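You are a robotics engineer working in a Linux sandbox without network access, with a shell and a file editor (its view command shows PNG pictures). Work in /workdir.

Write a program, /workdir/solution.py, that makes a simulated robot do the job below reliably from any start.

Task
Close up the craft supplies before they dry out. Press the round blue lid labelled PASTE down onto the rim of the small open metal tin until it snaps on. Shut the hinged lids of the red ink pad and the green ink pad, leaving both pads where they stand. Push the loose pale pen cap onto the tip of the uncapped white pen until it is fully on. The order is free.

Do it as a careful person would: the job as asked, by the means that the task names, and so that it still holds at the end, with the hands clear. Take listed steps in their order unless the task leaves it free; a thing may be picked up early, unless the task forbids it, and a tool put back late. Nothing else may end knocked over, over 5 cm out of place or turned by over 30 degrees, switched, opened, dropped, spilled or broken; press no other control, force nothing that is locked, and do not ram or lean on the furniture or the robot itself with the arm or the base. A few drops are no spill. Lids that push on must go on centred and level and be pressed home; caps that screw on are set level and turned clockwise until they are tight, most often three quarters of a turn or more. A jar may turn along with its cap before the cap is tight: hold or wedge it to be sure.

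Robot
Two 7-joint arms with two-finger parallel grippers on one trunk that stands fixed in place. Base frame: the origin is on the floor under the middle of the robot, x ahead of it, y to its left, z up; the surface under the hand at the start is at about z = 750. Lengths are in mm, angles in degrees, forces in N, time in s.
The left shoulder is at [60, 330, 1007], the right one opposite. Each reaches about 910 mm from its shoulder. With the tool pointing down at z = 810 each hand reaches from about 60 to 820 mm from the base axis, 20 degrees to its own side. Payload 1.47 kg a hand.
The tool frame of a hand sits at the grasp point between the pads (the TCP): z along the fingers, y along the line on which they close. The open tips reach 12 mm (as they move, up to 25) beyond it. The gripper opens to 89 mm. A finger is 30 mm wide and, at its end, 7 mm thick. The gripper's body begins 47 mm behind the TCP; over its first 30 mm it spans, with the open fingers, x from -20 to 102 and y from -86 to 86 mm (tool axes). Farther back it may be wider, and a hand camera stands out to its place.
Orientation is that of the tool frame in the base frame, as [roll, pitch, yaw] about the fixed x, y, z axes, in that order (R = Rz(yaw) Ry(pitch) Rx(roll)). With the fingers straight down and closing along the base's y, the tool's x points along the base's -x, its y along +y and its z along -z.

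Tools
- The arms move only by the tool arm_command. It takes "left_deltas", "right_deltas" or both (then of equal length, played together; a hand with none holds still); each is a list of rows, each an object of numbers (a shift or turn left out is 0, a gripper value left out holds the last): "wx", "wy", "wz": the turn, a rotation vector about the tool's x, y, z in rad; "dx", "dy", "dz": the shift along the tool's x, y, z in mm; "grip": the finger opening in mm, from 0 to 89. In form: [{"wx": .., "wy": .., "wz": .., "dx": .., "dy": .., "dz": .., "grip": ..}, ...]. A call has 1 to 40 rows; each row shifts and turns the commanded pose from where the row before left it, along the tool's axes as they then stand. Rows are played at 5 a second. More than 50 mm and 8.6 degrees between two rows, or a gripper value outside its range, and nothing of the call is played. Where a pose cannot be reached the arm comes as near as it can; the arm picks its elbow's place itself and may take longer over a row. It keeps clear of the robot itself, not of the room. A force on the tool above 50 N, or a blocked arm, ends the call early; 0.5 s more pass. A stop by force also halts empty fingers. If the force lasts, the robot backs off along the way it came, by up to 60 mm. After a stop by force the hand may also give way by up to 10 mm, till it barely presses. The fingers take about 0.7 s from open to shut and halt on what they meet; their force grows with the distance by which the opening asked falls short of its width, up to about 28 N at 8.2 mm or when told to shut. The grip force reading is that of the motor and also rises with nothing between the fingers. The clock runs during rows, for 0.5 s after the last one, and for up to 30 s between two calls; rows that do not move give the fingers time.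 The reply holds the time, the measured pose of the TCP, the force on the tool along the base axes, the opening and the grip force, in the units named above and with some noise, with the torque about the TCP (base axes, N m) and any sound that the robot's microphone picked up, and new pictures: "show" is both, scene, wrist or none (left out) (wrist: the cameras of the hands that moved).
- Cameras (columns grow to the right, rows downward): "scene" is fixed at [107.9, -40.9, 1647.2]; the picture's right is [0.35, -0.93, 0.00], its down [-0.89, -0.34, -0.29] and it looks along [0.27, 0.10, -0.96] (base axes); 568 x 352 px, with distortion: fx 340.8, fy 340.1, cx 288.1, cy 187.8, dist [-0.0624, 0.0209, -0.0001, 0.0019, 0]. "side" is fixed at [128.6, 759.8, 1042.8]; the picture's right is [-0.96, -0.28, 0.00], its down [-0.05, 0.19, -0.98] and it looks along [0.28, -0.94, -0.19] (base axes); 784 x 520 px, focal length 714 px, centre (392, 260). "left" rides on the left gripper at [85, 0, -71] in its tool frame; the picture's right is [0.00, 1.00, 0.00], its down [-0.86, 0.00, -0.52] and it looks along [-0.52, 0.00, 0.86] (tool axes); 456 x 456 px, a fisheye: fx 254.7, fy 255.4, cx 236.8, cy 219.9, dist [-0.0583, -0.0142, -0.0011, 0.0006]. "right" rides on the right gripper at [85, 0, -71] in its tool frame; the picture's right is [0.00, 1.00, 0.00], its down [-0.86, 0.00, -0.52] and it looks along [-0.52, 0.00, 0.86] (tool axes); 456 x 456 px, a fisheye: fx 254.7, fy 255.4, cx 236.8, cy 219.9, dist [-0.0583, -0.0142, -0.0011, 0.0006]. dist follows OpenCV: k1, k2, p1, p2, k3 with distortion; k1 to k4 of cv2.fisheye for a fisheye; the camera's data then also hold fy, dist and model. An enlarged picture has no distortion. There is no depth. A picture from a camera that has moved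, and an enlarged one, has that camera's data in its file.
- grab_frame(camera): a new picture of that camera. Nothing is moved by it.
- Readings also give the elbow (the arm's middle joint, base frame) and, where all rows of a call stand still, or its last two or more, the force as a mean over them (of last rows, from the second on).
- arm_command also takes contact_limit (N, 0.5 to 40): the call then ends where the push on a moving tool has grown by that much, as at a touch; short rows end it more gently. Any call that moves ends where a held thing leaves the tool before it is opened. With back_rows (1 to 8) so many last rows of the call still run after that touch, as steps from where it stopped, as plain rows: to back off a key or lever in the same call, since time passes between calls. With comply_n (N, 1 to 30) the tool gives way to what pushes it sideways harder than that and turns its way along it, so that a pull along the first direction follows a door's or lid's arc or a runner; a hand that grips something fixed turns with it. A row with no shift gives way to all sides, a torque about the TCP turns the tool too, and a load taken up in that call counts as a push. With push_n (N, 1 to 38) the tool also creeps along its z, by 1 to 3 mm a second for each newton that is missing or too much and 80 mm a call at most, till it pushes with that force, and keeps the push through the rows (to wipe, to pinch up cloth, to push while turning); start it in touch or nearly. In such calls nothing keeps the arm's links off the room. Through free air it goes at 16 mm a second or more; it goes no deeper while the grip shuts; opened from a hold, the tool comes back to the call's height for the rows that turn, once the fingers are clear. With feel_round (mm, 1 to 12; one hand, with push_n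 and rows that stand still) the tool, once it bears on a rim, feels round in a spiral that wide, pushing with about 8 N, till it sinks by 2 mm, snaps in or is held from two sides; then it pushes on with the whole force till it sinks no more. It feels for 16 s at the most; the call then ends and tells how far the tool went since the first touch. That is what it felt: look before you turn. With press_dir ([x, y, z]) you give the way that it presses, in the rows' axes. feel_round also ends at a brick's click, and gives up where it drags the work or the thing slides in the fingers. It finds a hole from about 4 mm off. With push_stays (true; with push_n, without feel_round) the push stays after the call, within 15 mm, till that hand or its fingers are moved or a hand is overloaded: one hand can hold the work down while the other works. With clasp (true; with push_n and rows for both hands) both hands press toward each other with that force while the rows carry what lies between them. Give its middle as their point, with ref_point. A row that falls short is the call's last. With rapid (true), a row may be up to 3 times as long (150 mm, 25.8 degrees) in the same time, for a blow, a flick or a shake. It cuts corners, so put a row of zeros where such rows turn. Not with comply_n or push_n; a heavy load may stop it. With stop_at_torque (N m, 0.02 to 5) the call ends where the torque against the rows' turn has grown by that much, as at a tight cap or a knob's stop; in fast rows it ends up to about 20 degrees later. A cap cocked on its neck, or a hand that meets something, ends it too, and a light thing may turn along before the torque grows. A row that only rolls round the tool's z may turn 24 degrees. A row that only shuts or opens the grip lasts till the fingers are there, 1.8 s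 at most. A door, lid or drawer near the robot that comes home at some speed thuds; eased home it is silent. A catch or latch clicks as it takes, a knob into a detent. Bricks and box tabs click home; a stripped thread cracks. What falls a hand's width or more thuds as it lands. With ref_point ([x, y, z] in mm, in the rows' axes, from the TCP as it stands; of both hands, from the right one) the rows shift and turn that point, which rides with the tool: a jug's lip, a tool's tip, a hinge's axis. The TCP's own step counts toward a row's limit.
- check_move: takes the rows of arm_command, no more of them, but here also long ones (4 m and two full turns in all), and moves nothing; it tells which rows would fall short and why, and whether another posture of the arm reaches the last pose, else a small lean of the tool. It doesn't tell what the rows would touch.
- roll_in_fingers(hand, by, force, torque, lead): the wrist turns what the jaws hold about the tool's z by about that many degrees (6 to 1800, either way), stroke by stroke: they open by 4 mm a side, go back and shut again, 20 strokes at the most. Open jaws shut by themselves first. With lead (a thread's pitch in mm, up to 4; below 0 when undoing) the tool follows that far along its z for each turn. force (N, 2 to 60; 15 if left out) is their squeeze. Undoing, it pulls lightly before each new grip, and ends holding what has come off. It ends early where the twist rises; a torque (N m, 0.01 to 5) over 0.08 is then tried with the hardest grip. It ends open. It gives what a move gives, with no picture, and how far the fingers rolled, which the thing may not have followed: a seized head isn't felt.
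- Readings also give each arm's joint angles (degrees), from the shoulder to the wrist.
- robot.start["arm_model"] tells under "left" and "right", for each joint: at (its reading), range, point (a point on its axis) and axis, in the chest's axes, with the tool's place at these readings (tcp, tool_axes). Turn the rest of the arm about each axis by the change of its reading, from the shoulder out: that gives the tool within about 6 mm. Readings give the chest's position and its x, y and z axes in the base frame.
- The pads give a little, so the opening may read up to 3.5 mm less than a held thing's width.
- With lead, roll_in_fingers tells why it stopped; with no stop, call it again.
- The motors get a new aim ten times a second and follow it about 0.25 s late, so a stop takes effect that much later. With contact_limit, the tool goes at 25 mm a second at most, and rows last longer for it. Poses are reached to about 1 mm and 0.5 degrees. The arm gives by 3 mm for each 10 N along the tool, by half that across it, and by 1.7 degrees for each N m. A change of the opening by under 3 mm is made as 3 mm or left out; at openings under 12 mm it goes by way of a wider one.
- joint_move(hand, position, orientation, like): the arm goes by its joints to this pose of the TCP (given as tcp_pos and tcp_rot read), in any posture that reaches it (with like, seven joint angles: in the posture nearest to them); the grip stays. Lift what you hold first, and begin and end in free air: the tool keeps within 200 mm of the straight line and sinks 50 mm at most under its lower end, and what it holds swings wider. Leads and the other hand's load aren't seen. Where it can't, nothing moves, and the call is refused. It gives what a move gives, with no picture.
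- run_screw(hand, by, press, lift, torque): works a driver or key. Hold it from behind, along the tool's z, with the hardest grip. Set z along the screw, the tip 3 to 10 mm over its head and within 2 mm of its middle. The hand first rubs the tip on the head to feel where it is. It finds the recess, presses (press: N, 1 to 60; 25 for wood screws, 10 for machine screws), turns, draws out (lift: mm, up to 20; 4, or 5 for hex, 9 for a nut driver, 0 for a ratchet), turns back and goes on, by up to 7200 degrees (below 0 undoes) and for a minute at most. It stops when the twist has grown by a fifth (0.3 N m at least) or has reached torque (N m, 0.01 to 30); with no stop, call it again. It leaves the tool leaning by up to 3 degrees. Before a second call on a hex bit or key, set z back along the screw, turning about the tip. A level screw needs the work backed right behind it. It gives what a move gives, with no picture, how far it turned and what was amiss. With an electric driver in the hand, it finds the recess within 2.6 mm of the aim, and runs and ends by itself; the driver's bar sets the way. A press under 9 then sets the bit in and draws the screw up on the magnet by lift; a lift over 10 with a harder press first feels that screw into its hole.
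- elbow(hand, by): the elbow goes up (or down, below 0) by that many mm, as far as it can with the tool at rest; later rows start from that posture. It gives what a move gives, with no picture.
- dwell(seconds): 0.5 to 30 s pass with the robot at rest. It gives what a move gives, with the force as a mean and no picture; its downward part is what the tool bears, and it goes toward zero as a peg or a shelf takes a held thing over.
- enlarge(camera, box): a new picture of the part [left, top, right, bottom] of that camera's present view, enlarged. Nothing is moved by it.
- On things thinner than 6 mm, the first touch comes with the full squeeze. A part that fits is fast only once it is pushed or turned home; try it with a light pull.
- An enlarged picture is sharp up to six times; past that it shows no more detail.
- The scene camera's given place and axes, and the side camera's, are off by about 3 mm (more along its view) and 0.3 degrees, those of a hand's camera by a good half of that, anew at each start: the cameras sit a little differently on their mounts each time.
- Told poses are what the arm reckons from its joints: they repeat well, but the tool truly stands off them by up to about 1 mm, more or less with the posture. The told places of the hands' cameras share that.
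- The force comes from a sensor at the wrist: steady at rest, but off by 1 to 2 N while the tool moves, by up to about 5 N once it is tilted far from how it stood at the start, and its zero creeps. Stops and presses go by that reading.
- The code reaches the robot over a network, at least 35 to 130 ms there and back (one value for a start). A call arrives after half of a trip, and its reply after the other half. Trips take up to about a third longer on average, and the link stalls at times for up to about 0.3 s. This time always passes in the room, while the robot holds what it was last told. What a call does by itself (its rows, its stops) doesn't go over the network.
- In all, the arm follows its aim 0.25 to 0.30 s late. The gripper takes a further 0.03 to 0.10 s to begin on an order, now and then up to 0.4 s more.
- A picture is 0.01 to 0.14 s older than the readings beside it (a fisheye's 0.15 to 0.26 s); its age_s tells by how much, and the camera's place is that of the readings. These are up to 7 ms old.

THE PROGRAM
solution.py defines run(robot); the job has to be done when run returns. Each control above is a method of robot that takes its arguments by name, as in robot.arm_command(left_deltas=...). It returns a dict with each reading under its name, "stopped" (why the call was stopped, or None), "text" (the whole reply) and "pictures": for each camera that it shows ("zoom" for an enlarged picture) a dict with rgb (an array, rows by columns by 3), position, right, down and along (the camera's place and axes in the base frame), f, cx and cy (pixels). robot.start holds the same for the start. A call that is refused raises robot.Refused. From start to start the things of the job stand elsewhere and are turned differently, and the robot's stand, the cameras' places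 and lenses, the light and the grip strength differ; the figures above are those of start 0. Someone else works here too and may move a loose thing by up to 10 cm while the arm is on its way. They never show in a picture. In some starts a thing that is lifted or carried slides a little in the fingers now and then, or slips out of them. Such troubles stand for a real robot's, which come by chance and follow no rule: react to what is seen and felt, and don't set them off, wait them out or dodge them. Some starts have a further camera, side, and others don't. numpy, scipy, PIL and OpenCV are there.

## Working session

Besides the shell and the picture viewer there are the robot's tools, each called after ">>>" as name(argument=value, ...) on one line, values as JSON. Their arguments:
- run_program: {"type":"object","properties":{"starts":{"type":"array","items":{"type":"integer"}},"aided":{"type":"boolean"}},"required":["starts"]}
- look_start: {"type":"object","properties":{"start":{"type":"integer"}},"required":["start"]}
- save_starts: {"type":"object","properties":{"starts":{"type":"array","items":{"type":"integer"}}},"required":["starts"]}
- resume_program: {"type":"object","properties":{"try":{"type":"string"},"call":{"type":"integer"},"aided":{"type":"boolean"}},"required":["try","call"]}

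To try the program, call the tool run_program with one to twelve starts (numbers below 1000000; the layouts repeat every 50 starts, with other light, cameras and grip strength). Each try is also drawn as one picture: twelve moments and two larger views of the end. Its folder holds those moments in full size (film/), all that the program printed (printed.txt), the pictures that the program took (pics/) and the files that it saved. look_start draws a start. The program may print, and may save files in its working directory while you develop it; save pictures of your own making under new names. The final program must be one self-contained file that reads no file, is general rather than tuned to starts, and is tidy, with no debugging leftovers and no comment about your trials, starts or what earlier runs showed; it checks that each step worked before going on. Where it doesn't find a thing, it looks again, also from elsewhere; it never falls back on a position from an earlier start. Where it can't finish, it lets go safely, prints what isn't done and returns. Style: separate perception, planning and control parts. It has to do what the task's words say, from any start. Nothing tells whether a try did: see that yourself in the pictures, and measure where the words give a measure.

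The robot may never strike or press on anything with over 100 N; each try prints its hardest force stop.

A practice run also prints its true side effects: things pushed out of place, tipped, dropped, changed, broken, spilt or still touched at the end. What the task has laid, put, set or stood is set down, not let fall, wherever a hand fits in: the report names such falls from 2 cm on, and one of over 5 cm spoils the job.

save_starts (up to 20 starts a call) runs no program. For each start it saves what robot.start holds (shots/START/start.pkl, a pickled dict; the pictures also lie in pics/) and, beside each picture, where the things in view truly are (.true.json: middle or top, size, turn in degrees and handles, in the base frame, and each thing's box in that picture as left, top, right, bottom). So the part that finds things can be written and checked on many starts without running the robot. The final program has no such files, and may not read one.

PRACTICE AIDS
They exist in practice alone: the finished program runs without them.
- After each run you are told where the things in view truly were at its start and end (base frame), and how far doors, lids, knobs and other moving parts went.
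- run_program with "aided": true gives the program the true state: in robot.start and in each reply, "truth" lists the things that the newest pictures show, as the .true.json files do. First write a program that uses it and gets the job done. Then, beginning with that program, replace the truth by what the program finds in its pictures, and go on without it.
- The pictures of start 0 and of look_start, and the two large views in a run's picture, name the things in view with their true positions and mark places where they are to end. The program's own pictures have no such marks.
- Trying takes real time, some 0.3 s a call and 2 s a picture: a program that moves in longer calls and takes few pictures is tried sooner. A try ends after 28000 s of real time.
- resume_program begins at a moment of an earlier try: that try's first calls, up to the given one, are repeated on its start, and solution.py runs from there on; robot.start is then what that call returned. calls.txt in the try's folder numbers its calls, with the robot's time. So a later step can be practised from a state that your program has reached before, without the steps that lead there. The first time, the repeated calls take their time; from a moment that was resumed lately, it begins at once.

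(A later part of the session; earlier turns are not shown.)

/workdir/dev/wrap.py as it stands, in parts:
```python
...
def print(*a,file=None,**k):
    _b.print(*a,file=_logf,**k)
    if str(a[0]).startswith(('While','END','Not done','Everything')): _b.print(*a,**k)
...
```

```bash
cd /workdir && sed -n 420,430p src/b_perception.py; cat src/c_planning.py
```

```text
    logs = cv2.GaussianBlur(logs, (0, 0), 0.7)
    shade = logs.mean(axis=2)
    bend = np.abs(cv2.GaussianBlur(shade, (0, 0), 3.5 / step) - shade)
    return (bend > 0.022) | (logs.std(axis=2) > 0.07) | (shade < -0.75), seen


# --------------------------------------------------------------------------------------
# Planning
# --------------------------------------------------------------------------------------

MAP_STEP = 2.0
MAP = level_grid(np.array([500.0, 0.0, TABLE]), 0, 350, 460, MAP_STEP)
CLUTTER_HEIGHT = 25.0
BODY = {                                # the loose things: half length, radius, height
    "tin": (0, LID_RADIUS, TIN_HEIGHT + 5), "lid": (0, LID_RADIUS, LID_HEIGHT),
    "pen": (PEN_HALF, 5, 10), "cap": (CAP_HALF - 5, 7, 12)}
CLOSE_LOOK = {                          # camera height, its lean, half length, half width
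    "red pad": (240, 3, 75, 75), "green pad": (240, 3, 75, 75), "tin": (170, 12, 55, 55),
    "lid": (170, 22, 55, 55), "cap": (165, 27, 42, 35), "pen": (215, 18, 92, 35)}
WIDE_LOOK = (380, 18, 180, 180)
SURVEY_TILES = [(x, y) for y in (-250, 0, 250) for x in (360, 600)]
TRAVEL_HEIGHT = 930.0
CAP_HOLD = 33.0                         # from the cap's mouth to the TCP that holds it
CAP_LIP = np.array([-CAP_HOLD, 0.0, 26.0])      # the lower lip of its mouth, in tool axes
CAP_DIP = 13.0                          # how steeply its mouth points down to take the pen's neck
BACKSTOP = PEN_HALF + 15.0              # from the pen's middle to the TCP that backs it


def shoulder(hand):
    return np.array([60.0, 330.0 * SIDE[hand], 1007.0])


def other(hand):
    return "left" if hand == "right" else "right"


def wrist_roll(hand, point, yaw):
    """The last joint's angle with the tool down and the elbow up."""
    return wrap(SIDE[hand] * (yaw - bearing(point - shoulder(hand))) - 180)


def posture(hand, point, yaw):
    """Joint angles near those of the elbow-up posture for a downward pose."""
    radius = gap(point, shoulder(hand))
    bends = [np.interp(radius, (300, 500, 700), angles)
             for angles in ((-32, 8, 60), (152, 114, 35), (60, 58, 88))]
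    return [-SIDE[hand] * bearing(point - shoulder(hand)), bends[0], 0.0, bends[1], 0.0, bends[2],
            np.clip(wrist_roll(hand, point, yaw), -170, 170)]


def strain(hand, point, yaw=None):
    """How awkward a downward pose is for an arm; infinite where it is out of reach."""
    radius = gap(point, shoulder(hand))
    stretch = np.hypot(radius - 76, point[2] - 760)
    across = -SIDE[hand] * point[1]
    if stretch > 643 or radius < 240 or across > 220:
        return np.inf
    roll = 0 if yaw is None else abs(wrist_roll(hand, point, yaw))
    return (stretch / 50 + max(0, stretch - 580) / 2 + max(0, 340 - radius) / 2
            + max(0, across - 140) / 4 + roll / 20 + max(0, roll - 140) / 2)


def overhead(hand, point):
    """The point of the travelling height from which a hand comes down to a point."""
    offset = at_height(point - shoulder(hand), 0)
    radius = np.linalg.norm(offset)
    return at_height(shoulder(hand) + offset * np.clip(radius, 300, 640) / radius,
                     max(point[2], TRAVEL_HEIGHT))


def look_position(point, yaw, look):
    height, lean = look[:2]
    camera = point + height * (UP - np.tan(np.radians(lean)) * heading(yaw))
    return camera - tool_down(yaw) @ CAMERA_MOUNT


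def easiest_look(point, look, hands=tuple(SIDE), yaws=range(-180, 180, 30)):
    """The hand and yaw that look at a point with the least strain, or None."""
    cost, hand, yaw = min((strain(hand, look_position(point, yaw, look), yaw), hand, yaw)
                          for hand in hands for yaw in yaws)
    return (hand, yaw) if np.isfinite(cost) else None


def easiest_hand(*points):
    """The hand that reaches all these points on the table with the least strain, or None."""
    cost, hand = min((sum(strain(hand, at_height(point, TABLE + 45)) for point in points), hand)
                     for hand in SIDE)
    return hand if np.isfinite(cost) else None


def off_line(points, start, end):
    """Distances of points from a line piece, as seen from above."""
    line, offsets = (end - start)[:2], (points - start)[..., :2]
    share = np.clip(offsets @ line / max(line @ line, 1e-6), 0, 1)
    return np.linalg.norm(offsets - share[..., None] * line, axis=-1)


def covers(name, place, points, margin=0.0):
    half, radius, _ = BODY[name]
    extra = 2 * CAP_HALF - place.overlap if place.overlap else 0
    return off_line(points, place.along(-half), place.along(half + extra)) < radius + margin


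@lru_cache(maxsize=None)
def footprint(*boxes):
    """Points that fill some boxes, each given as (from, to, half width) along a yaw."""
    return np.array([(along, across) for start, end, half in boxes
                     for along in np.linspace(start, end, int((end - start) / 7) + 2)
                     for across in np.linspace(-half, half, int(half / 3.5) + 1)])


class Layout:
    """What stands where on the table, as a map of heights."""

    def __init__(self, clutter, places):
        self.heights = clutter * CLUTTER_HEIGHT
        for name, place in places.items():
            self.heights = np.maximum(self.heights, covers(name, place, MAP) * BODY[name][2])
        self.room = ndimage.distance_transform_edt(self.heights == 0) * MAP_STEP

    def clearance(self, centre, yaw, boxes):
        points = centre + footprint(*boxes) @ [heading(yaw), heading(yaw + 90)]
        cells = ((points - MAP[0, 0]) / MAP_STEP).round().astype(int)
        return self.room[cells[:, 1].clip(0, len(MAP) - 1), cells[:, 0].clip(0, MAP.shape[1] - 1)].min()

    def highest(self, start, end, radius):
        return self.heights[off_line(MAP, start, end) < radius].max(initial=0.0)


def lid_grip_yaw(layout, hand, centre, look):
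    """The yaw at which the open fingers have most room beside the lid and the arm is at ease."""
    def cost(yaw):
        room = layout.clearance(centre, yaw + 90, ((-60, -42, 15), (42, 60, 15)))
        return (4 * max(0, 14 - room) + strain(hand, at_height(centre, TABLE + 45), yaw)
                + min(strain(hand, look_position(centre, yaw, look), yaw), 500) / 2)

    return min(range(-180, 180, 10), key=cost)


def capping_hand(pen):
    """The hand on the side to which the pen points brings the cap."""
    return "left" if heading(pen.yaw)[1] > 0 else "right"


def cap_axes(pen, dip):
    """Tool axes that point the held cap's mouth at the pen, and downward by the dip."""
    return tool_down(pen.yaw + 180) @ turn(0, dip, 0)


def suits_capping(layout, pen, margin, slant):
    """Whether both hands can work on the pen where it lies.

    The pen has to point sideways by the slant at least, or one arm is in the other's way.
    """
    worker = capping_hand(pen)
    start = PEN_HALF + 6 + CAP_HOLD
    hands = ((-BACKSTOP - 24, -PEN_HALF, 13), (-PEN_HALF, 40, 4), (40, start + 17, 21))
    return (abs(heading(pen.yaw)[1]) >= np.sin(np.radians(slant))
            and layout.clearance(pen.centre, pen.yaw, hands) >= margin
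            and strain(worker, at_height(pen.along(start), TABLE + 45), pen.yaw + 180) < 60
            and strain(other(worker), at_height(pen.along(-BACKSTOP), TABLE + 45), pen.yaw) < 60)


def nearest_place(place, turns, suits):
    """The suitable place that takes the least shifting and turning, or None."""
    shifts = level_grid(np.zeros(3), 0, 200, 200, 10).reshape(-1, 3)
    costs = np.linalg.norm(shifts, axis=1)[:, None] + 1.2 * np.abs(turns)[None, :]
    for shift, angle in zip(*np.unravel_index(np.argsort(costs, axis=None), costs.shape)):
        candidate = replace(place, centre=place.centre + shifts[shift], yaw=wrap(place.yaw + turns[angle]))
        if suits(candidate):
            return candidate
    return None


def pen_site(layout, pen, slant):
    """The nearest place at which the pen can be laid down and capped."""
    def suits(site):
        return (suits_capping(layout, site, 12, slant) and easiest_hand(pen.centre, site.centre)
                and layout.clearance(site.centre, site.yaw, ((-15, 15, 24),)) >= 6)

    return nearest_place(pen, np.r_[np.arange(-24, 25, 8), np.arange(-150, 151, 60)], suits)


def free_place(layout, name, place, hands):
    """The nearest bare place for a held thing that the given hands all reach."""
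    box = (-36, 36, 58) if name == "lid" else (-BODY[name][0] - 10, BODY[name][0] + 10, 24)

    def suits(site):
        return (layout.clearance(site.centre, site.yaw, (box,)) >= 6
                and all(strain(hand, at_height(site.centre, TABLE + 45)) < 25 for hand in hands))

    return nearest_place(place, np.array([0]), suits)


def pad_sweep(pad):
    """TCP points that bring the fingers behind a pad's lid and fold it nearly shut."""
    def tcp(behind, above):
        """From the place of the fingers' leading corner, counted from the hinge."""
        return at_height(pad.along(PAD_DEPTH / 2 + behind + 15), TABLE + PAD_HINGE_HEIGHT + above + 24)

    def on_lid(angle, radius=48.0, off=PAD_LID_THICKNESS + 2):
        sine, cosine = np.sin(np.radians(angle)), np.cos(np.radians(angle))
        return off * sine - radius * cosine, off * cosine + radius * sine

    edge = on_lid(pad.opening, PAD_DEPTH)
    angles = [angle for angle in (85, 70, 50, 30, 15) if angle < pad.opening + 20]
    first = (max(edge[0], 0) + 16, 38) if pad.opening > 65 else on_lid(angles[0] + 10)
    return [tcp(first[0], PAD_DEPTH + 20), tcp(*first)] + [tcp(*on_lid(angle)) for angle in angles]


def lid_is_seated(lid, tin, max_tilt):
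    """Whether the lid sits level over the tin's rim."""
    return (gap(lid.centre, tin.centre) < 4 and tilt(lid.normal) < max_tilt
            and TIN_HEIGHT < lid.centre[2] - TABLE < TIN_HEIGHT + LID_HEIGHT - 2.5)


def tilt(normal):
    return float(np.degrees(np.arccos(np.clip(normal[2], -1, 1))))
```

```bash
cd /workdir && cat src/d_control.py
```

```text
# --------------------------------------------------------------------------------------
# Control
# --------------------------------------------------------------------------------------

SHIFT_KEYS, SPIN_KEYS = ("dx", "dy", "dz"), ("wx", "wy", "wz")
OUT_OF_REACH = "out of reach"


def row(shift=(0, 0, 0), spin=(0, 0, 0)):
    return dict(zip(SHIFT_KEYS + SPIN_KEYS, map(float, (*shift, *spin))))


class Setback(Exception):
    """Something went otherwise than planned; the step starts over from a fresh look."""


class Rig:
    """The robot's controls, its latest readings and what it has heard."""

    def __init__(self, robot):
        self.robot = robot
        self.readings = robot.start
        self.sounds = []

    def call(self, control, **arguments):
        try:
            reply = getattr(self.robot, control)(**arguments)
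        except self.robot.Refused as refusal:
            raise Setback(f"{control} was refused: {refusal}") from refusal
        if "left_tcp_pos" in reply:
            self.readings = reply
        self.sounds += re.findall(r"heard: (.*)", reply["text"])
        return reply

    def heard_latch(self):
        return any("snap" in sound or "click" in sound for sound in self.sounds)


class Hand:
    """One arm with its gripper and camera; the aim is the pose that it was last told."""

    def __init__(self, rig, name):
        self.rig = rig
        self.name = name
        self.aim, self.aim_axes = self.position, self.axes
        self.mount = None
        self.holding = None
        self.parked = False

    def reading(self, key):
        return np.array(self.rig.readings[f"{self.name}_{key}"], float)

    @property
    def position(self):
        return self.reading("tcp_pos")

    @property
    def axes(self):
        return Rotation.from_euler("xyz", self.reading("tcp_rot"), degrees=True).as_matrix()

    @property
    def yaw(self):
        return bearing(-self.aim_axes[:, 0])

    @property
    def force(self):
        return self.reading("force")

    @property
    def opening(self):
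        return float(self.reading("grip_width"))

    @property
    def clearance(self):
        """Height of the finger tips over the table."""
        return self.position[2] - tip_reach(self.opening) - TABLE

    def play(self, rows, **options):
        """Play rows and keep track of the aim; returns why they were cut short, or None."""
        self.parked = False
        for first in range(0, len(rows), 40):
            batch, path = rows[first:first + 40], []
            reply = self.rig.call("arm_command", **{f"{self.name}_deltas": batch}, **options)
            for step in batch:
                shift, spin = ([step.get(key, 0.0) for key in keys] for keys in (SHIFT_KEYS, SPIN_KEYS))
                path += list(np.linspace(self.aim, self.aim + self.aim_axes @ shift, 50))
                self.aim, self.aim_axes = path[-1], self.aim_axes @ Rotation.from_rotvec(spin).as_matrix()
            if "on the row's line" in reply["text"] and not any(step.get(key) for step in batch for key in SPIN_KEYS):
                self.aim = min(path, key=lambda point: np.linalg.norm(point - self.position))
                return reply["stopped"]
            if reply["stopped"] or OUT_OF_REACH in reply["text"]:
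                self.aim, self.aim_axes = self.position, self.axes
                return reply["stopped"] or OUT_OF_REACH
        return None

    def go(self, *points, axes=None, step=40.0, **options):
        """Aim through some points, turned to the axes by the first; returns why it stopped, or None."""
        position, present, rows = self.aim, self.aim_axes, []
        spin = Rotation.from_matrix(np.eye(3) if axes is None else present.T @ axes).as_rotvec()
        for point in points:
            count = int(max(np.linalg.norm(point - position) / step, np.degrees(np.linalg.norm(spin)) / 8)) + 1
            for _ in range(count):
                rows.append(row(present.T @ (point - position) / count, spin / count))
                present = present @ Rotation.from_rotvec(spin / count).as_matrix()
            position, spin = point, np.zeros(3)
        return self.play(rows + [row()], **options)

    def move(self, *points, **options):
        """Go through some points in free air and come to rest at the last."""
        stopped = self.go(*points, **options)
        if stopped or np.linalg.norm(self.position - points[-1]) > 5:
            self.aim = self.position
            raise Setback(f"the {self.name} hand didn't get through: {stopped or 'it fell short'}")

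    def shift(self, vector, step=10.0, **options):
        return self.go(self.aim + vector, step=step, **options)

    def pivot(self, point, axes, shift=0.0):
        """Turn to the axes about a point of the tool, which meanwhile shifts."""
        return self.go(self.aim + (self.aim_axes - axes) @ point + shift, axes=axes, step=2)

    def rise(self, z, step=30.0):
        for _ in range(3):
            if self.aim[2] > z - 2 or not self.go(at_height(self.aim, z), step=step):
                return

    def grip(self, opening):
        if abs(self.opening - opening) > 1.5:
            self.play([{"grip": float(opening)}])

    def squeeze(self, width):
        """Shut the fingers on a thing, slowly where they meet it, so that it doesn't roll and jam."""
        self.play([{"grip": float(opening)} for opening in (*np.arange(width + 8.5, width - 8, -3), 0)])

    def turn_to(self, yaw, step=20.0):
        """Roll to a yaw on the spot, the way round that the wrist allows."""
        roll = self.reading("joint angles")[6]
        angle = min(wrap(yaw - self.yaw) + np.array([0, 360, -360]),
                    key=lambda a: abs(a) + 100 * max(0, abs(roll + SIDE[self.name] * a) - 185))
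        count = int(abs(angle) / step) + 1
        if abs(angle) > 6 and self.play([row(spin=(0, 0, -np.radians(angle) / count))] * count + [row()]):
            raise Setback(f"the {self.name} hand was stopped while turning")

    def swing(self, point, yaw):
        """Go by the joints to a downward pose, with the elbow up."""
        axes, self.parked = tool_down(yaw), False
        reply = self.rig.call("joint_move", hand=self.name, position=point.tolist(),
                              orientation=Rotation.from_matrix(axes).as_euler("xyz", degrees=True).tolist(),
                              like=[float(angle) for angle in posture(self.name, point, yaw)])
        if reply["stopped"] or np.linalg.norm(self.position - point) > 5:
            self.aim, self.aim_axes = self.position, self.axes
            raise Setback(f"the {self.name} arm didn't get through: {reply['stopped'] or 'it fell short'}")
        self.aim, self.aim_axes = point, axes

    def travel(self, point, yaw):
        """Bring the empty hand to a downward pose, high over the things if it is far."""
        if gap(point, self.aim) > 120 or abs(wrap(yaw - self.yaw)) > 25:
            self.lift_clear()
            self.swing(overhead(self.name, point), yaw)
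            if np.allclose(self.aim, point):
                return
        else:
            self.rise(min(point[2], TABLE + 110))
        self.move(at_height(point, max(point[2], min(self.aim[2], TABLE + 100))), point, axes=tool_down(yaw))

    def lift_clear(self):
        """Rise to the travelling height, and away from the other hand if that is near."""
        if self.aim[2] < TRAVEL_HEIGHT - 5:
            self.rise(TABLE + 100)
            apart = at_height(self.aim - self.rig.readings[f"{other(self.name)}_tcp_pos"], 0)
            self.move(overhead(self.name, self.aim + apart * max(0, 220 / np.linalg.norm(apart) - 1)), step=45)

    def park(self):
        if not self.parked:
            self.travel(np.array([380.0, 400.0 * SIDE[self.name], 960.0]), 180 + 20 * SIDE[self.name])
            self.parked = True

    def touch_down(self, expected):
        """Sink until something bears the tool; returns the TCP's height there, or None."""
        free = self.force
        for z, step, limit in [(expected + 7, 5.0, 4.0)] + 3 * [(expected - 6, 1.2, 2.5)]:
            if self.aim[2] > z + 1 and self.go(at_height(self.aim, z), step=step, contact_limit=limit):
                touch = self.position[2]
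                self.shift(-1.5 * UP)
                if (self.force - free)[2] > 1 or self.position[2] > touch - 0.4:
                    return touch
        return None

    def press(self, free):
        """From a touch, press harder step by step until a latch is heard; returns the push.

        The hand gives way sideways, so that the thing isn't dragged, and ends clear of it.
        """
        start = self.aim
        for _ in range(40):
            load, latched = self.force - free, self.rig.heard_latch()
            if load[2] > 41 or self.position[2] < start[2] - 25:
                break
            if self.shift(0.4 * at_height(load, 0) - 1.5 * UP) or latched:
                break
        push = (self.force - free)[2]
        self.go(start + 2 * UP, start + 12 * UP, step=5)
        return push

    def picture(self, points):
        """An enlarged picture of the hand's camera that holds these points, given in tool axes."""
        lens = self.rig.robot.start["pictures"][self.name]
        rays = (points - CAMERA_MOUNT) @ CAMERA_AXES
        rays[:, 2] = np.maximum(rays[:, 2], 1.0)
        matrix = np.array([[lens["f"], 0, lens["cx"]], [0, lens["fy"], lens["cy"]], [0, 0, 1]])
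        pixels = cv2.fisheye.distortPoints((rays[:, :2] / rays[:, 2:])[:, None], matrix,
                                           np.array(lens["dist"], float))[:, 0]
        pixels = pixels.clip(0, np.array(lens["rgb"].shape[1::-1]) - 1)
        box = [int(value) for value in (*pixels.min(axis=0), *pixels.max(axis=0))]
        return self.rig.call("enlarge", camera=self.name, box=box)["pictures"]["zoom"]

    def calibrate(self):
        """Find where the camera sits from its picture of the open fingers."""
        if self.mount is None and self.opening > OPEN - 2:
            picture = self.picture(np.array([(20, 60, 15), (20, -60, 15), (-20, 0, -25)], float))
            view = View(picture, np.zeros(3), np.eye(3), CAMERA_MOUNT, self.opening)
            self.mount = fit_camera_mount(view, self.opening)

    def view(self, centre, half_length, half_width):
        """A view of the surroundings of a point from where the hand stands."""
        self.calibrate()
        spread = np.array([(half_length, 0, 0), (-half_length, 0, 0), (0, half_width, 0), (0, -half_width, 0)])
        picture = self.picture((centre - self.position) @ self.axes + spread)
        mount = CAMERA_MOUNT if self.mount is None else self.mount
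        return View(picture, self.position, self.axes, mount, self.opening)


class Capper:
    """One hand slides the cap along the table onto the pen, whose tail rests against the other."""

    def __init__(self, worker, helper, pen):
        self.worker, self.helper, self.pen = worker, helper, pen
        self.ahead = -heading(pen.yaw)
        self.free = helper.force
        self.neck = CAP_NECK
        self.crowded = False

    @property
    def load(self):
        return (self.helper.force - self.free) @ self.ahead

    @property
    def overlap(self):
        lip = self.worker.position + self.worker.axes @ CAP_LIP
        return PEN_HALF + BACKSTOP - (self.helper.position - lip) @ self.ahead

    def check(self, stopped):
        self.crowded = stopped == OUT_OF_REACH
        if stopped or self.worker.opening < 5:
            raise Setback(f"the cap couldn't be pushed on: {stopped or 'it has left the fingers'}")

    def advance(self, step, load, overlap):
        """Push on step by step until the load or the overlap is reached, or the cap snaps."""
        while self.load < load and self.overlap < overlap and not self.worker.rig.heard_latch():
            self.check(self.worker.shift(step * self.ahead, step=2))

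    def thread(self):
        """Get the pen's neck into the cap's mouth, which is barely wider.

        In the dipped cap the pen hangs by its tip, centred and a little too high.
        Its neck slips in as the cap is levelled under a light push.
        """
        for _ in range(5):
            self.check(self.worker.pivot(CAP_LIP, cap_axes(self.pen, CAP_DIP)))
            self.advance(3, 1.5, CAP_NECK - 5)
            self.advance(1.5, 1.5, CAP_NECK + 14)
            self.neck = self.overlap
            if not CAP_NECK - 9 < self.neck < CAP_NECK + 14:
                raise Setback("the pen's tip has missed the cap's mouth")
            self.check(self.worker.pivot(CAP_LIP, cap_axes(self.pen, 0), 3 * self.ahead))
            self.advance(2, 4.5, self.neck + 5)
            if self.overlap > self.neck + 4:
                return
            self.check(self.worker.shift(-(self.load + 3) * self.ahead, step=3))
        raise Setback("the pen's neck doesn't enter the cap")

    def push_home(self):
        """Push until the cap snaps, and a little beyond; returns the push."""
        self.advance(3, 36, self.neck + CAP_HOME - CAP_NECK + 12)
        if self.worker.rig.heard_latch():
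            self.worker.shift(2 * self.ahead)
        return self.load

    def relax(self):
        """Take the push off, so that nothing springs when the fingers open."""
        ends = (self.worker.position, self.helper.position + 6 * self.ahead)
        for hand, end in zip((self.worker, self.helper), ends):
            hand.go(at_height(end, hand.aim[2]), step=4)


class Eyes:
    """Keeps track of where the things are, and moves the hands to look for them."""

    def __init__(self, hands):
        self.hands = hands
        self.places = {}
        self.leads = {name: [] for name in SEEN_AT}
        self.clutter = np.ones(MAP.shape[:2], bool)
        self.capped_yaw = None

    def take(self, hand):
        """A hand to work with, the other one being out of its way."""
        self.hands[other(hand)].park()
        return self.hands[hand]

    def look(self, point, look, *viewpoint):
        """A view of a point, if possible by one of the given hands at one of the given yaws; or None."""
        choice = easiest_look(point, look, *viewpoint) or easiest_look(point, look)
        if choice is None:
            return None
        hand = self.take(choice[0])
        hand.travel(look_position(point, choice[1], look), choice[1])
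        hand.grip(OPEN)
        return hand.view(point, *look[2:])

    def survey(self, names, aside=False):
        """Look over the whole table for some things, and map what else lies on it."""
        nearest, leads = np.full(MAP.shape[:2], np.inf), {name: [] for name in names}
        for x, y in SURVEY_TILES:
            hand = "left" if y > 0 or (y == 0 and aside) else "right"
            tile = np.array([x - 30.0 * aside, y, TABLE])
            view = self.look(tile, WIDE_LOOK, [hand], [-90 * SIDE[hand] if aside else 180])
            for name in names:
                leads[name] += spot(view, name, tile + SEEN_AT[name] * UP, 190)
            clutter, seen = find_clutter(view, MAP, MAP_STEP)
            distance = np.where(seen, off_line(MAP, tile, tile), np.inf)
            self.clutter = np.where(distance < nearest, clutter, self.clutter)
            nearest = np.minimum(nearest, distance)
        for name in sorted(names, key=lambda name: name == "cap"):
            self.leads[name] = self.ranked(name, leads[name])
            if self.leads[name] and name not in self.places:
                self.note(name, self.leads[name].pop(0))
        for name, place in self.places.items():
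            self.note(name, place)

    def ranked(self, name, leads):
        """The best few distinct leads that are in reach."""
        kept = []
        for lead in sorted(leads, key=lambda lead: -lead.score):
            if (easiest_hand(lead.centre) and not self.is_the_pen(name, lead)
                    and all(gap(lead.centre, better.centre) > 30 for better in kept)):
                kept.append(lead)
        return kept[:3]

    def is_the_pen(self, name, place):
        """Whether what looks like the cap is a stretch of the pen's barrel."""
        return name == "cap" and "pen" in self.places and covers("pen", self.places["pen"], place.centre, 3)

    def note(self, name, place):
        self.places[name] = place
        if name in BODY:
            self.clutter &= ~covers(name, place, MAP, 26 if name == "tin" else 16)

    def layout(self, *without):
        return Layout(self.clutter, {name: place for name, place in self.places.items()
                                     if name in BODY and name not in without})

    def guesses(self, name):
        """Where to look for a thing: where it was, then around there, then everywhere."""
        if name in self.places:
            last = self.places[name]
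            yield last
            around = at_height(last.centre, TABLE + SEEN_AT[name])
            view = self.look(around, WIDE_LOOK)
            if view:
                yield from self.ranked(name, spot(view, name, around, 170))[:2]
        yield from self.leads[name]
        for aside in (False, True):
            self.survey([name], aside)
            yield from [self.places[name]] * (name in self.places) + self.leads[name]

    def locate(self, name, viewpoint=lambda place: ()):
        """Find a thing and measure it from close by.

        viewpoint(place) gives the hands and yaws from which a thing there is to be seen.
        """
        for guess in self.guesses(name):
            for _ in range(4):
                middle = guess.along(CAP_HALF - guess.overlap / 2) if guess.overlap else guess.centre
                view = self.look(middle, CLOSE_LOOK[name], *viewpoint(guess))
                found = view and measure(view, name, middle, self.capped_yaw)
                if not found or self.is_the_pen(name, found):
                    break
                self.note(name, found)
                swung = name in ("pen", "cap") and abs(wrap(found.yaw - guess.yaw)) > 20
                if gap(found.centre, guess.centre) < 20 and not swung:
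                    return found
                guess = found
        raise Setback(f"the {name} wasn't found")
```

```bash
cd /workdir && cat src/e_job.py; cat dev/wrap.py; cat dev/e31.py
```

```text
class Job:
    """The four things to close, each tried until it is seen and heard to be closed."""

    ATTEMPTS = 12
    GRIP = {                            # opening to come down with, width, tips' height
        "lid": (OPEN, 2 * LID_RADIUS + 1, 1.6), "pen": (22.0, 8.8, 1.2), "cap": (22.0, 10.5, 0.3)}

    def __init__(self, robot):
        self.rig = Rig(robot)
        self.hands = {name: Hand(self.rig, name) for name in SIDE}
        self.eyes = Eyes(self.hands)
        self.tin_found = False
        self.slant = 9.0                # how far the pen has to point sideways for both arms to fit

    def run(self):
        steps = {"shutting the green ink pad": lambda: self.shut_pad("green pad"),
                 "shutting the red ink pad": lambda: self.shut_pad("red pad"),
                 "closing the paste tin": self.close_tin,
                 "capping the pen": self.cap_pen}
        self.attempt("looking over the table", lambda: self.eyes.survey(list(SEEN_AT)))
        undone = [title for title, step in steps.items() if not self.attempt(title, step)]
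        for hand in self.hands.values():
            self.attempt("clearing the hands", hand.park)
        print("Not done: " + ", ".join(undone) if undone else "Everything is closed.")

    def attempt(self, title, step):
        self.rig.sounds.clear()
        for count in range(self.ATTEMPTS):
            try:
                if count % 3 == 2:
                    self.eyes.survey([])
                step()
                return True
            except Setback as setback:
                print(f"While {title}: {setback}.")
                self.let_go()
        return False

    def let_go(self):
        """Set down whatever is held and lift both hands clear."""
        for hand in sorted(self.hands.values(), key=lambda hand: hand.holding is not None):
            for action in (self.set_aside, self.release, Hand.lift_clear):
                try:
                    action(hand)
                except Setback as setback:
                    print(f"While letting go: {setback}.")

    # Picking up and setting down

    def grasp(self, hand, name, point, yaw):
        """Grip a thing that lies on the table, the finger tips just clear of it."""
        opening, width, height = self.GRIP[name]
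        floor = TABLE + tip_reach(opening)
        hand.travel(at_height(point, floor + 38), yaw)
        hand.grip(opening)
        touch = hand.touch_down(floor)
        if touch is None or touch > floor + 4:
            raise Setback(f"the fingers didn't come down beside the {name}")
        hand.move(at_height(point, touch + tip_reach(width) - tip_reach(opening) + height), axes=tool_down(yaw))
        self.close_on(hand, name)

    def close_on(self, hand, name):
        hand.squeeze(self.GRIP[name][1])
        hand.holding = name
        self.check_hold(hand)

    def holds(self, hand):
        return hand.holding is not None and abs(hand.opening - self.GRIP[hand.holding][1]) < 3

    def check_hold(self, hand):
        name = hand.holding
        if name and not self.holds(hand):
            hand.holding = None
            self.eyes.places[name] = Place(at_height(hand.position, TABLE + SEEN_AT[name]), hand.yaw)
            raise Setback(f"the {name} isn't in the fingers")

    def carry(self, hand, point, yaw, height=0.0):
        """Carry the held thing over a point, no higher than what lies on the way calls for."""
        name = hand.holding
        sweep = {"lid": 60, "pen": PEN_HALF + 8, "cap": CAP_HOLD + 8}[name]
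        top = self.eyes.layout(name).highest(hand.position, point, sweep)
        z = TABLE + max(top + 7, height) + tip_reach(hand.opening) + 1.5
        try:
            hand.rise(z, step=10)
            self.check_hold(hand)
            hand.turn_to(yaw, step=12)
            hand.move(at_height(point, hand.aim[2]), axes=tool_down(yaw), step=20)
        finally:
            self.check_hold(hand)

    def set_down(self, hand, place):
        """Carry the held thing to a bare place, lay it there and let go."""
        name = hand.holding
        self.carry(hand, place.centre, place.yaw)
        hand.touch_down(TABLE + tip_reach(hand.opening) + 1.5)
        self.release(hand)
        self.eyes.note(name, replace(place, centre=at_height(place.centre, TABLE + SEEN_AT[name])))

    def set_aside(self, hand, hands=()):
        if self.holds(hand) and (hand.clearance > 12 or hands):
            here = Place(hand.position, hand.yaw)
            place = free_place(self.eyes.layout(hand.holding), hand.holding, here, [hand.name, *hands])
            self.set_down(hand, place or here)

    def release(self, hand):
        if hand.holding:
            if self.holds(hand) and hand.clearance > 12:
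                hand.touch_down(hand.position[2] - 30)
            hand.grip(min(OPEN, hand.opening + 12))
            hand.holding = None
        hand.rise(TABLE + 70, step=15)

    # The ink pads

    def shut_pad(self, name):
        pad = self.eyes.locate(name)
        hand = self.eyes.take(easiest_hand(pad.centre))
        yaw = min((pad.yaw, pad.yaw + 180), key=lambda yaw: strain(hand.name, pad.centre, yaw))
        front = pad.along(-16 if pad.opening > 20 else 0)
        path = pad_sweep(pad) if pad.opening > 20 else [at_height(front, TABLE + 75)]
        hand.travel(at_height(path[0], TABLE + 115), yaw)
        hand.grip(30)
        hand.move(*path, step=8, contact_limit=25)
        hand.move(at_height(front, hand.aim[2] + 8), step=10)
        shut = TABLE + PAD_HINGE_HEIGHT + PAD_LID_THICKNESS + tip_reach(30)
        free = hand.force
        if hand.touch_down(shut) is None:
            raise Setback(f"the {name} wasn't under the fingers")
        load = hand.press(free)
        pad = self.eyes.locate(name)
        if pad.opening > 20 or not (self.rig.heard_latch() or load > 38):
            raise Setback(f"the {name} hasn't latched")

    # The paste tin

    def close_tin(self):
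        places = self.eyes.places
        if not self.tin_found:
            self.eyes.locate("tin")
            self.tin_found = True
        lid = self.locate_lid()
        if not self.lid_sits(lid):
            self.put_lid_on(lid)
            lid = self.locate_lid()
            if not self.lid_sits(lid):
                raise Setback("the lid doesn't sit on the tin")
        hand = self.eyes.take(easiest_hand(lid.centre))
        hand.travel(lid.centre + 50 * UP, lid_grip_yaw(self.eyes.layout("lid", "tin"), hand.name, lid.centre, CLOSE_LOOK["lid"]))
        hand.grip(0)
        free = hand.force
        touch = hand.touch_down(lid.centre[2] + tip_reach(0))
        if touch is None:
            raise Setback("the tin wasn't under the fingers")
        load = hand.press(free)
        lid = self.eyes.locate("lid", self.lid_viewpoint)
        places["tin"] = replace(places["tin"], centre=at_height(lid.centre, TABLE + TIN_HEIGHT))
        if not (self.lid_sits(lid) and (self.rig.heard_latch() or load > 38)):
            raise Setback("the lid hasn't snapped on")

    def lid_sits(self, lid):
        return lid_is_seated(lid, self.eyes.places["tin"], 6 if self.rig.heard_latch() else 3)

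    def lid_viewpoint(self, lid):
        hand = easiest_hand(lid.centre, self.eyes.places["tin"].centre) or easiest_hand(lid.centre) or "right"
        on_tin = gap(lid.centre, self.eyes.places["tin"].centre) < 20
        layout = self.eyes.layout("lid", "tin" if on_tin else "lid")
        return [hand], [lid_grip_yaw(layout, hand, lid.centre, CLOSE_LOOK["lid"])]

    def locate_lid(self):
        return self.eyes.locate("lid", self.lid_viewpoint)

    def put_lid_on(self, lid):
        tin = self.eyes.places["tin"]
        (name,), (yaw,) = self.lid_viewpoint(lid)
        hand = self.eyes.take(name)
        if lid.centre[2] < TABLE + LID_HEIGHT + 4 and tilt(lid.normal) < 6:
            self.grasp(hand, "lid", lid.centre, yaw)
        else:
            self.grasp_propped_lid(hand, lid, yaw)
        if not np.isfinite(strain(hand.name, at_height(tin.centre, TABLE + 45))):
            self.set_aside(hand, [other(hand.name)])
            raise Setback("the lid had to be passed to the other hand")

        clear = TIN_HEIGHT + 8
        look = (clear + tip_reach(hand.opening) - CAMERA_MOUNT[2] - TIN_HEIGHT, 2)
        yaw = lid_grip_yaw(self.eyes.layout("lid", "tin"), hand.name, tin.centre, look)
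        self.carry(hand, look_position(tin.centre, yaw, look), yaw, clear)
        tin = measure(hand.view(tin.centre, 42, 45), "tin", tin.centre)
        if tin is None:
            self.tin_found = False
            raise Setback("the tin isn't where it was")
        self.eyes.note("tin", tin)
        self.carry(hand, tin.centre, yaw, clear)
        self.centre_lid(hand, tin)
        hand.touch_down(hand.position[2] - 12)
        self.check_hold(hand)
        hand.shift(-1.0 * UP)
        hand.grip(min(OPEN, hand.opening + 12))
        hand.holding = None
        self.eyes.note("lid", Place(tin.centre + 4.5 * UP))

    def grasp_propped_lid(self, hand, lid, yaw):
        """Grip a lid that lies on something else, across the axis about which it leans."""
        if tilt(lid.normal) > 4:
            slope = bearing(lid.normal)
            yaw = min((slope, slope + 180), key=lambda yaw: strain(hand.name, lid.centre, yaw))
        z = max(lid.centre[2] - LID_HEIGHT, TABLE) + tip_reach(2 * LID_RADIUS) + 1.5
        hand.travel(at_height(lid.centre, z + 35), yaw)
        hand.grip(OPEN)
        hand.move(at_height(lid.centre, z), step=3, contact_limit=5)
        self.close_on(hand, "lid")

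    def centre_lid(self, hand, tin):
        """Bring the lid, as it is seen to sit in the fingers, level and centred just over the rim."""
        goal = tin.centre + (LID_HEIGHT + 5) * UP
        for _ in range(3):
            held = hand.position + (tip_reach(hand.opening) + 1.6 - LID_HEIGHT) * hand.axes[:, 2]
            lid = measure_lid(hand.view(held, 48, 48), Place(held))
            self.check_hold(hand)
            if lid is None or tilt(lid.normal) > 15:
                raise Setback("the lid has slid in the fingers")
            if gap(lid.centre, goal) < 1 and tilt(lid.normal) < 2.5 and lid.centre[2] < goal[2] + 2:
                return
            level = turn(*np.cross(lid.normal, UP) * np.degrees(1) * (tilt(lid.normal) >= 2.5))
            hand.move(goal + level @ (hand.aim - lid.centre), axes=level @ hand.aim_axes, step=4)

    # The pen

    def locate_pen(self):
        return self.eyes.locate("pen", lambda pen: ([capping_hand(pen)], [pen.yaw + 180]))

    def cap_pen(self):
        pen = self.locate_pen()
        if pen.overlap >= CAP_HOME - 3 and self.rig.heard_latch():
            return
        if not suits_capping(self.eyes.layout("pen", "cap"), pen, 3, self.slant):
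            pen = self.make_room(pen)
        worker = self.eyes.take(capping_hand(pen))
        helper = self.hands[other(worker.name)]
        if pen.overlap:
            self.grasp(worker, "cap", pen.along(PEN_HALF - pen.overlap + CAP_HOLD), pen.yaw + 180)
        else:
            self.bring_cap(worker, pen)
        self.back_pen(helper, pen)
        self.eyes.capped_yaw = pen.yaw
        load = self.push_cap_on(worker, helper, pen)
        self.release(helper)
        self.release(worker)
        pen = self.locate_pen()
        if pen.overlap < CAP_HOME - 4 or not (self.rig.heard_latch() or load > 35):
            raise Setback("the cap isn't fully on")

    def make_room(self, pen):
        """Lay the pen where both hands can get at it."""
        layout = self.eyes.layout("pen", "cap" if pen.overlap else "pen")
        site = pen_site(layout, pen, self.slant + 8)
        if site is None:
            raise Setback("there is no room to cap the pen")
        hand = self.eyes.take(easiest_hand(pen.centre, site.centre))
        flip = min((0, 180), key=lambda flip: sum(
            strain(hand.name, at_height(place.centre, TABLE + 45), place.yaw + flip) for place in (pen, site)))
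        self.grasp(hand, "pen", pen.centre, pen.yaw + flip)
        self.set_down(hand, replace(site, yaw=site.yaw + flip))
        self.eyes.note("pen", site)
        pen = self.locate_pen()
        if not suits_capping(self.eyes.layout("pen", "cap"), pen, 3, self.slant):
            raise Setback("the pen didn't stay where it was laid")
        return pen

    def bring_cap(self, worker, pen):
        """Fetch the cap and hold it on the table, its mouth before the pen's tip."""
        def viewpoint(cap):
            return [easiest_hand(cap.centre) if strain(worker.name, cap.centre) > 40 else worker.name], [cap.yaw]

        cap = self.eyes.locate("cap", viewpoint)
        hand = self.eyes.take(viewpoint(cap)[0][0])
        self.grasp(hand, "cap", cap.along(CAP_HALF - CAP_HOLD, left=cap.clip), cap.yaw)
        if hand is not worker:
            self.set_aside(hand, [worker.name])
            raise Setback("the cap had to be passed to the other hand")
        off_axis = cap.clip * (worker.opening / 2 - CAP_RADIUS)     # the clip is between the fingers too
        self.carry(worker, pen.along(PEN_HALF + 6 + CAP_HOLD, left=-off_axis), pen.yaw + 180)
        worker.pivot(CAP_LIP, cap_axes(pen, CAP_DIP))
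        floor = TABLE - (worker.aim_axes @ CAP_LIP)[2]
        touch = worker.touch_down(floor)
        self.check_hold(worker)
        self.eyes.note("cap", Place(pen.along(PEN_HALF + 6 + CAP_HALF), pen.yaw + 180))
        if touch is None or abs(touch - floor) > 4:
            raise Setback("the cap has slid in the fingers")
        worker.move(at_height(worker.aim, touch + 0.7))

    def back_pen(self, helper, pen):
        """Check that the pen hasn't been moved, and set the shut fingers behind it."""
        helper.travel(at_height(pen.along(-BACKSTOP - 25), TABLE + 150), pen.yaw)
        helper.grip(OPEN)
        if not pen.overlap:
            seen = measure(helper.view(pen.centre, 80, 30), "pen", pen.centre)
            if seen is None or gap(seen.centre, pen.centre) > 5 or abs(wrap(seen.yaw - pen.yaw)) > 3:
                raise Setback("the pen isn't where it was")
        helper.grip(0)
        floor = TABLE + tip_reach(0)
        helper.move(at_height(pen.along(-BACKSTOP - 8), floor + 38))
        touch = helper.touch_down(floor)
        if touch is None or touch > floor + 4:
            raise Setback("the fingers didn't come down behind the pen")
        helper.move(at_height(helper.aim, touch + 1), at_height(pen.along(-BACKSTOP), touch + 1), step=4)

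    def push_cap_on(self, worker, helper, pen):
        """Slide the cap on against the backing hand; returns the push at the end."""
        capper = Capper(worker, helper, pen)
        self.rig.sounds.clear()
        try:
            if pen.overlap < CAP_NECK + 3:
                capper.thread()
            return capper.push_home()
        finally:
            self.slant += 12 * capper.crowded
            capper.relax()


def run(robot):
    Job(robot).run()


# ---- development logging
import builtins as _b
_logf=open('log.txt','w',buffering=1)
def print(*a,file=None,**k):
    _b.print(*a,file=_logf,**k)
    if str(a[0]).startswith(('While','END','Not done','Everything')): _b.print(*a,**k)
_mv=Hand.move
def move(self,*p,**k):
    _mv(self,*p,**k)
    e=np.linalg.norm(self.position-self.aim); a=np.degrees(np.linalg.norm(Rotation.from_matrix(self.axes.T@self.aim_axes).as_rotvec()))
    if e>1.5 or a>1: print('   AIMOFF',(self.position-self.aim).round(1),round(a,1))
Hand.move=move
import pickle as _pk, time as _t, sys as _sys, traceback as _tb
_call=Rig.call; _log={'n':0,'truth':{}}
def _who():
    f=_sys._getframe(2); names=[]
    while f and len(names)<9:
        n=f.f_code.co_name
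        if n not in ('play','go','shift','move','<lambda>','attempt','run','call','_logged','picture'): names.append(n)
        if n=='attempt': break
        f=f.f_back
    return '<'.join(names[:4])
def _logged(self,control,**a):
    _log['n']+=1
    try: r=_call(self,control,**a)
    except Setback as e:
        print('#%d REFUSED'%_log['n'],control,str(e)[:300]); raise
    for t in r.get('truth',[]) or []:
        if isinstance(t,dict): _log['truth'][t['name']]=t
    if 'left_tcp_pos' in r:
        h=a.get('hand') or ('left' if 'left_deltas' in a else 'right'); H=Hand(self,h)
        extra=[l for l in r['text'].split('\n') if l and not l.startswith(('left_','right_','chest','clock','truth','right joints','left joints'))]
        e=' | '.join(extra); e='CONTACT' if 'changed by as much' in e and 'heard' not in e else e.replace("the force on the tool changed by as much as was asked; the commanded pose now lies on the row's line, as far along as the tool got",'CONTACT')
        o=Hand(self,other(h))
        print('#%d %.0fs %s %-34s %s y%.1f F%s w%.1f%s%s %s'%(_log['n'],r['clock'],h[0].upper(),_who(),H.position.tolist(),H.yaw,H.force.tolist(),H.opening,' q%s'%H.reading('joint angles').round().astype(int).tolist() if control=='joint_move' else '',' oF%s'%o.force.tolist() if o.position[2]<800 else '',e[:260]))
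    return r
Rig.call=_logged
_V=View.__init__
def _vinit(self,picture,*a):
    _V(self,picture,*a); self.n=_log['n']; _pk.dump((picture,*a),open('v%03d.pkl'%self.n,'wb'))
View.__init__=_vinit
_TN={'tin':'paste tin','lid':'paste tin lid','pen':'white pen','cap':'white pen cap','red pad':'red ink pad','green pad':'green ink pad'}
def _show(p): return p and '%s y%.1f s%.2f o%.0f ov%.0f n%s'%(p.centre.round(1).tolist(),p.yaw,p.score,p.opening,p.overlap,np.degrees(p.normal[:2]).round(1).tolist())
def _tr(name):
    t=_log['truth'].get(_TN[name]); return ' T%s y%s t%s'%(t['centre'],t.get('yaw'),t.get('tilt')) if t else ''
_m=measure
def measure(view,name,expected,*a):
    p=_m(view,name,expected,*a); print('   v%03d MEASURE'%view.n,name,expected.round().tolist(),'->',_show(p),_tr(name)); return p
_ml=measure_lid
def measure_lid(view,guess):
    p=_ml(view,guess)
    if _sys._getframe(1).f_code.co_name=='centre_lid': print('   v%03d HELD'%view.n,guess.centre.round(1).tolist(),_show(p),_tr('lid'))
    return p
_rk=Eyes.ranked
def _ranked(self,name,leads):
    k=_rk(self,name,leads); print('   LEADS',name,[(p.centre[:2].round().tolist(),round(p.score,2)) for p in k]); return k
Eyes.ranked=_ranked
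_fc=fit_camera_mount
def fit_camera_mount(v,o):
    m=_fc(v,o); print('   MOUNT',m); return m
_run=run
def run(robot):
    t=_t.time()
    try: _run(robot)
    except Exception: _tb.print_exc(file=_sys.stdout); _tb.print_exc(file=_logf)
    print('END real %.0fs calls %d'%(_t.time()-t,_log['n']))

# ---- experiment: scramble the loose things, then do the job from stale beliefs
import copy as _copy
def _run(robot):
    job=Job(robot); eyes=job.eyes
    rng=np.random.default_rng(int(abs(robot.start['left_tcp_pos'][0])*10+abs(robot.start['right_tcp_pos'][2])*1000))
    job.attempt("looking", lambda: eyes.survey(list(SEEN_AT)))
    for n in PADS:
        p=eyes.places[n]; eyes.places[n]=replace(p,centre=p.centre+rng.uniform(40,100)*heading(rng.uniform(0,360)))
    ok=[job.attempt(n, lambda: job.shut_pad(n)) for n in PADS]
    stale=(dict(eyes.places),eyes.clutter.copy(),_copy.deepcopy(eyes.leads))
    for name in rng.permutation(['cap','pen','lid']).tolist():
        def scramble():
            place=eyes.locate(name) if name!='lid' else job.locate_lid()
            layout=eyes.layout(name)
            yaw0=place.yaw if name!='lid' else job.lid_viewpoint(place)[1][0]
            box=((-36,36,36),(-15,15,52)) if name=='lid' else ((-BODY[name][0]-6,BODY[name][0]+6,6),(-15,15,19))
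            for _ in range(3000):
                site=replace(place,centre=place.centre+rng.uniform(40,100)*heading(rng.uniform(0,360)),yaw=wrap(yaw0+rng.uniform(-70,70)))
                if layout.clearance(site.centre,site.yaw,box)>=5 and easiest_hand(place.centre,site.centre) and site.centre[0]>300: break
            hand=eyes.take(easiest_hand(place.centre,site.centre))
            flip=min((0,180),key=lambda f: strain(hand.name,at_height(place.centre,795),yaw0+f)+strain(hand.name,at_height(site.centre,795),site.yaw+f))
            job.grasp(hand,name,place.centre,yaw0+flip)
            job.set_down(hand,replace(site,yaw=site.yaw+flip))
            print('END scrambled',name,place.centre.round().tolist(),'->',site.centre.round().tolist(),round(site.yaw) if name!='lid' else '')
        job.attempt('scrambling '+name,scramble)
    eyes.places,eyes.clutter,eyes.leads=stale
    p=eyes.places['tin']; eyes.places['tin']=replace(p,centre=p.centre+rng.uniform(40,100)*heading(rng.uniform(0,360)))
    print('   ==== JOB')
    ok+=[job.attempt('tin',job.close_tin),job.attempt('pen',job.cap_pen)]
    for h in job.hands.values(): job.attempt('park',h.park)
    print('END ok',ok)
```

```bash
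cd /workdir && awk 'length>104 {print FILENAME":"FNR": "length}' src/*.py; python3 - <<'E'
import ast,glob,collections
src=''.join(open(f).read() for f in sorted(glob.glob('/workdir/src/[a-e]_*.py')))
t=ast.parse(src)
loads=collections.Counter()
for n in ast.walk(t):
    if isinstance(n,ast.Name) and isinstance(n.ctx,ast.Load): loads[n.id]+=1
    if isinstance(n,ast.Attribute) and isinstance(n.ctx,ast.Load): loads[n.attr]+=1
for n in ast.walk(t):
    if isinstance(n,(ast.FunctionDef,ast.ClassDef)) and not loads[n.name]: print('unused def',n.name)
    if isinstance(n,ast.Name) and isinstance(n.ctx,ast.Store) and not loads[n.id]: print('unused',n.id,n.lineno)
    if isinstance(n,ast.Attribute) and isinstance(n.ctx,ast.Store) and not loads[n.attr]: print('unused attr',n.attr,n.lineno)
for f in ast.walk(t):
    if isinstance(f,ast.FunctionDef):
        l={n.id for n in ast.walk(f) if isinstance(n,ast.Name) and isinstance(n.ctx,ast.Load)}
        for a in f.args.args:
            if a.arg not in l and a.arg!='self': print('unused arg',f.name,a.arg)
        for n in ast.walk(f):
            if isinstance(n,ast.Name) and isinstance(n.ctx,ast.Store) and n.id not in l and n.id!='_': print('unused local',f.name,n.id)
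E
ls runs | tail -30; cat dev/capstat.py
```

```text
src/b_perception.py:145: 113
src/b_perception.py:147: 115
src/b_perception.py:153: 111
src/b_perception.py:157: 110
src/b_perception.py:166: 106
src/b_perception.py:168: 105
src/b_perception.py:214: 110
src/c_planning.py:164: 107
src/d_control.py:88: 106
src/d_control.py:89: 118
src/d_control.py:102: 111
src/d_control.py:142: 106
src/d_control.py:149: 108
src/d_control.py:153: 107
src/d_control.py:165: 109
src/d_control.py:172: 111
src/d_control.py:228: 111
src/d_control.py:313: 105
src/d_control.py:353: 108
src/e_job.py:60: 112
src/e_job.py:149: 129
src/e_job.py:165: 110
src/e_job.py:262: 111
src/e_job.py:274: 113
src/e_job.py:282: 105
src/e_job.py:307: 105
unused def __init__
unused def __init__
unused def __init__
unused def __init__
unused def __init__
unused def __init__
unused def __init__
unused TIN_RADIUS 25
unused _ 426
unused _ 603
unused _ 847
unused _ 919
unused _ 992
unused _ 1336
unused _ 826
unused _ 1107
unused _ 482
unused _ 215
unused arg rim_likeness name
024_start36
024_start39
024_start55
024_start7
025_start11
025_start12
025_start14
025_start2
025_start4
025_start6
025_start8
025_start9
026_start15
026_start16
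026_start17
026_start19
026_start21
026_start22
027_start19
027_start4
028_start23
028_start24
028_start28
028_start29
028_start67
028_start69
029_start24
029_start28
029_start62
029_start69
import sys,re,glob
for d in sys.argv[1:]:
    L=open(d+'/log.txt').read().split('\n')
    idx=[i for i,l in enumerate(L) if 'close_on<grasp<bring_cap' in l]
    if not idx: continue
    i=idx[-1]
    z=lambda l: float(re.search(r'\[[-\d.]+, [-\d.]+, ([\d.]+)\]',l).group(1)); w=lambda l: re.search(r' w([\d.]+)',l).group(1)
    T=[l for l in L[i-4:i] if 'CONTACT' in l]
    piv=sum('pivot<thread' in l for l in L[i:])//2
    snap=[l for l in L[i:] if 'heard: snap' in l]
    ph=[l for l in L[i:] if 'push_home' in l]
    fz=[float(re.search(r' F\[[-\d.]+, [-\d.]+, ([-\d.]+)\]',l).group(1)) for l in ph]
    fo=[(float(m.group(1))**2+float(m.group(2))**2)**.5 for m in (re.search(r'oF\[([-\d.]+), ([-\d.]+)',l) for l in ph) if m]
    print(d[5:],'h %.1f'%(z(L[i-1])-z(T[-1])) if T else '','w',w(L[i]),w(L[i+1]),w(ph[-1]) if ph else '','loops',piv,'fz %.0f'%max(fz,default=0),'push %.0f'%max(fo,default=0),'snap',len(snap))
```

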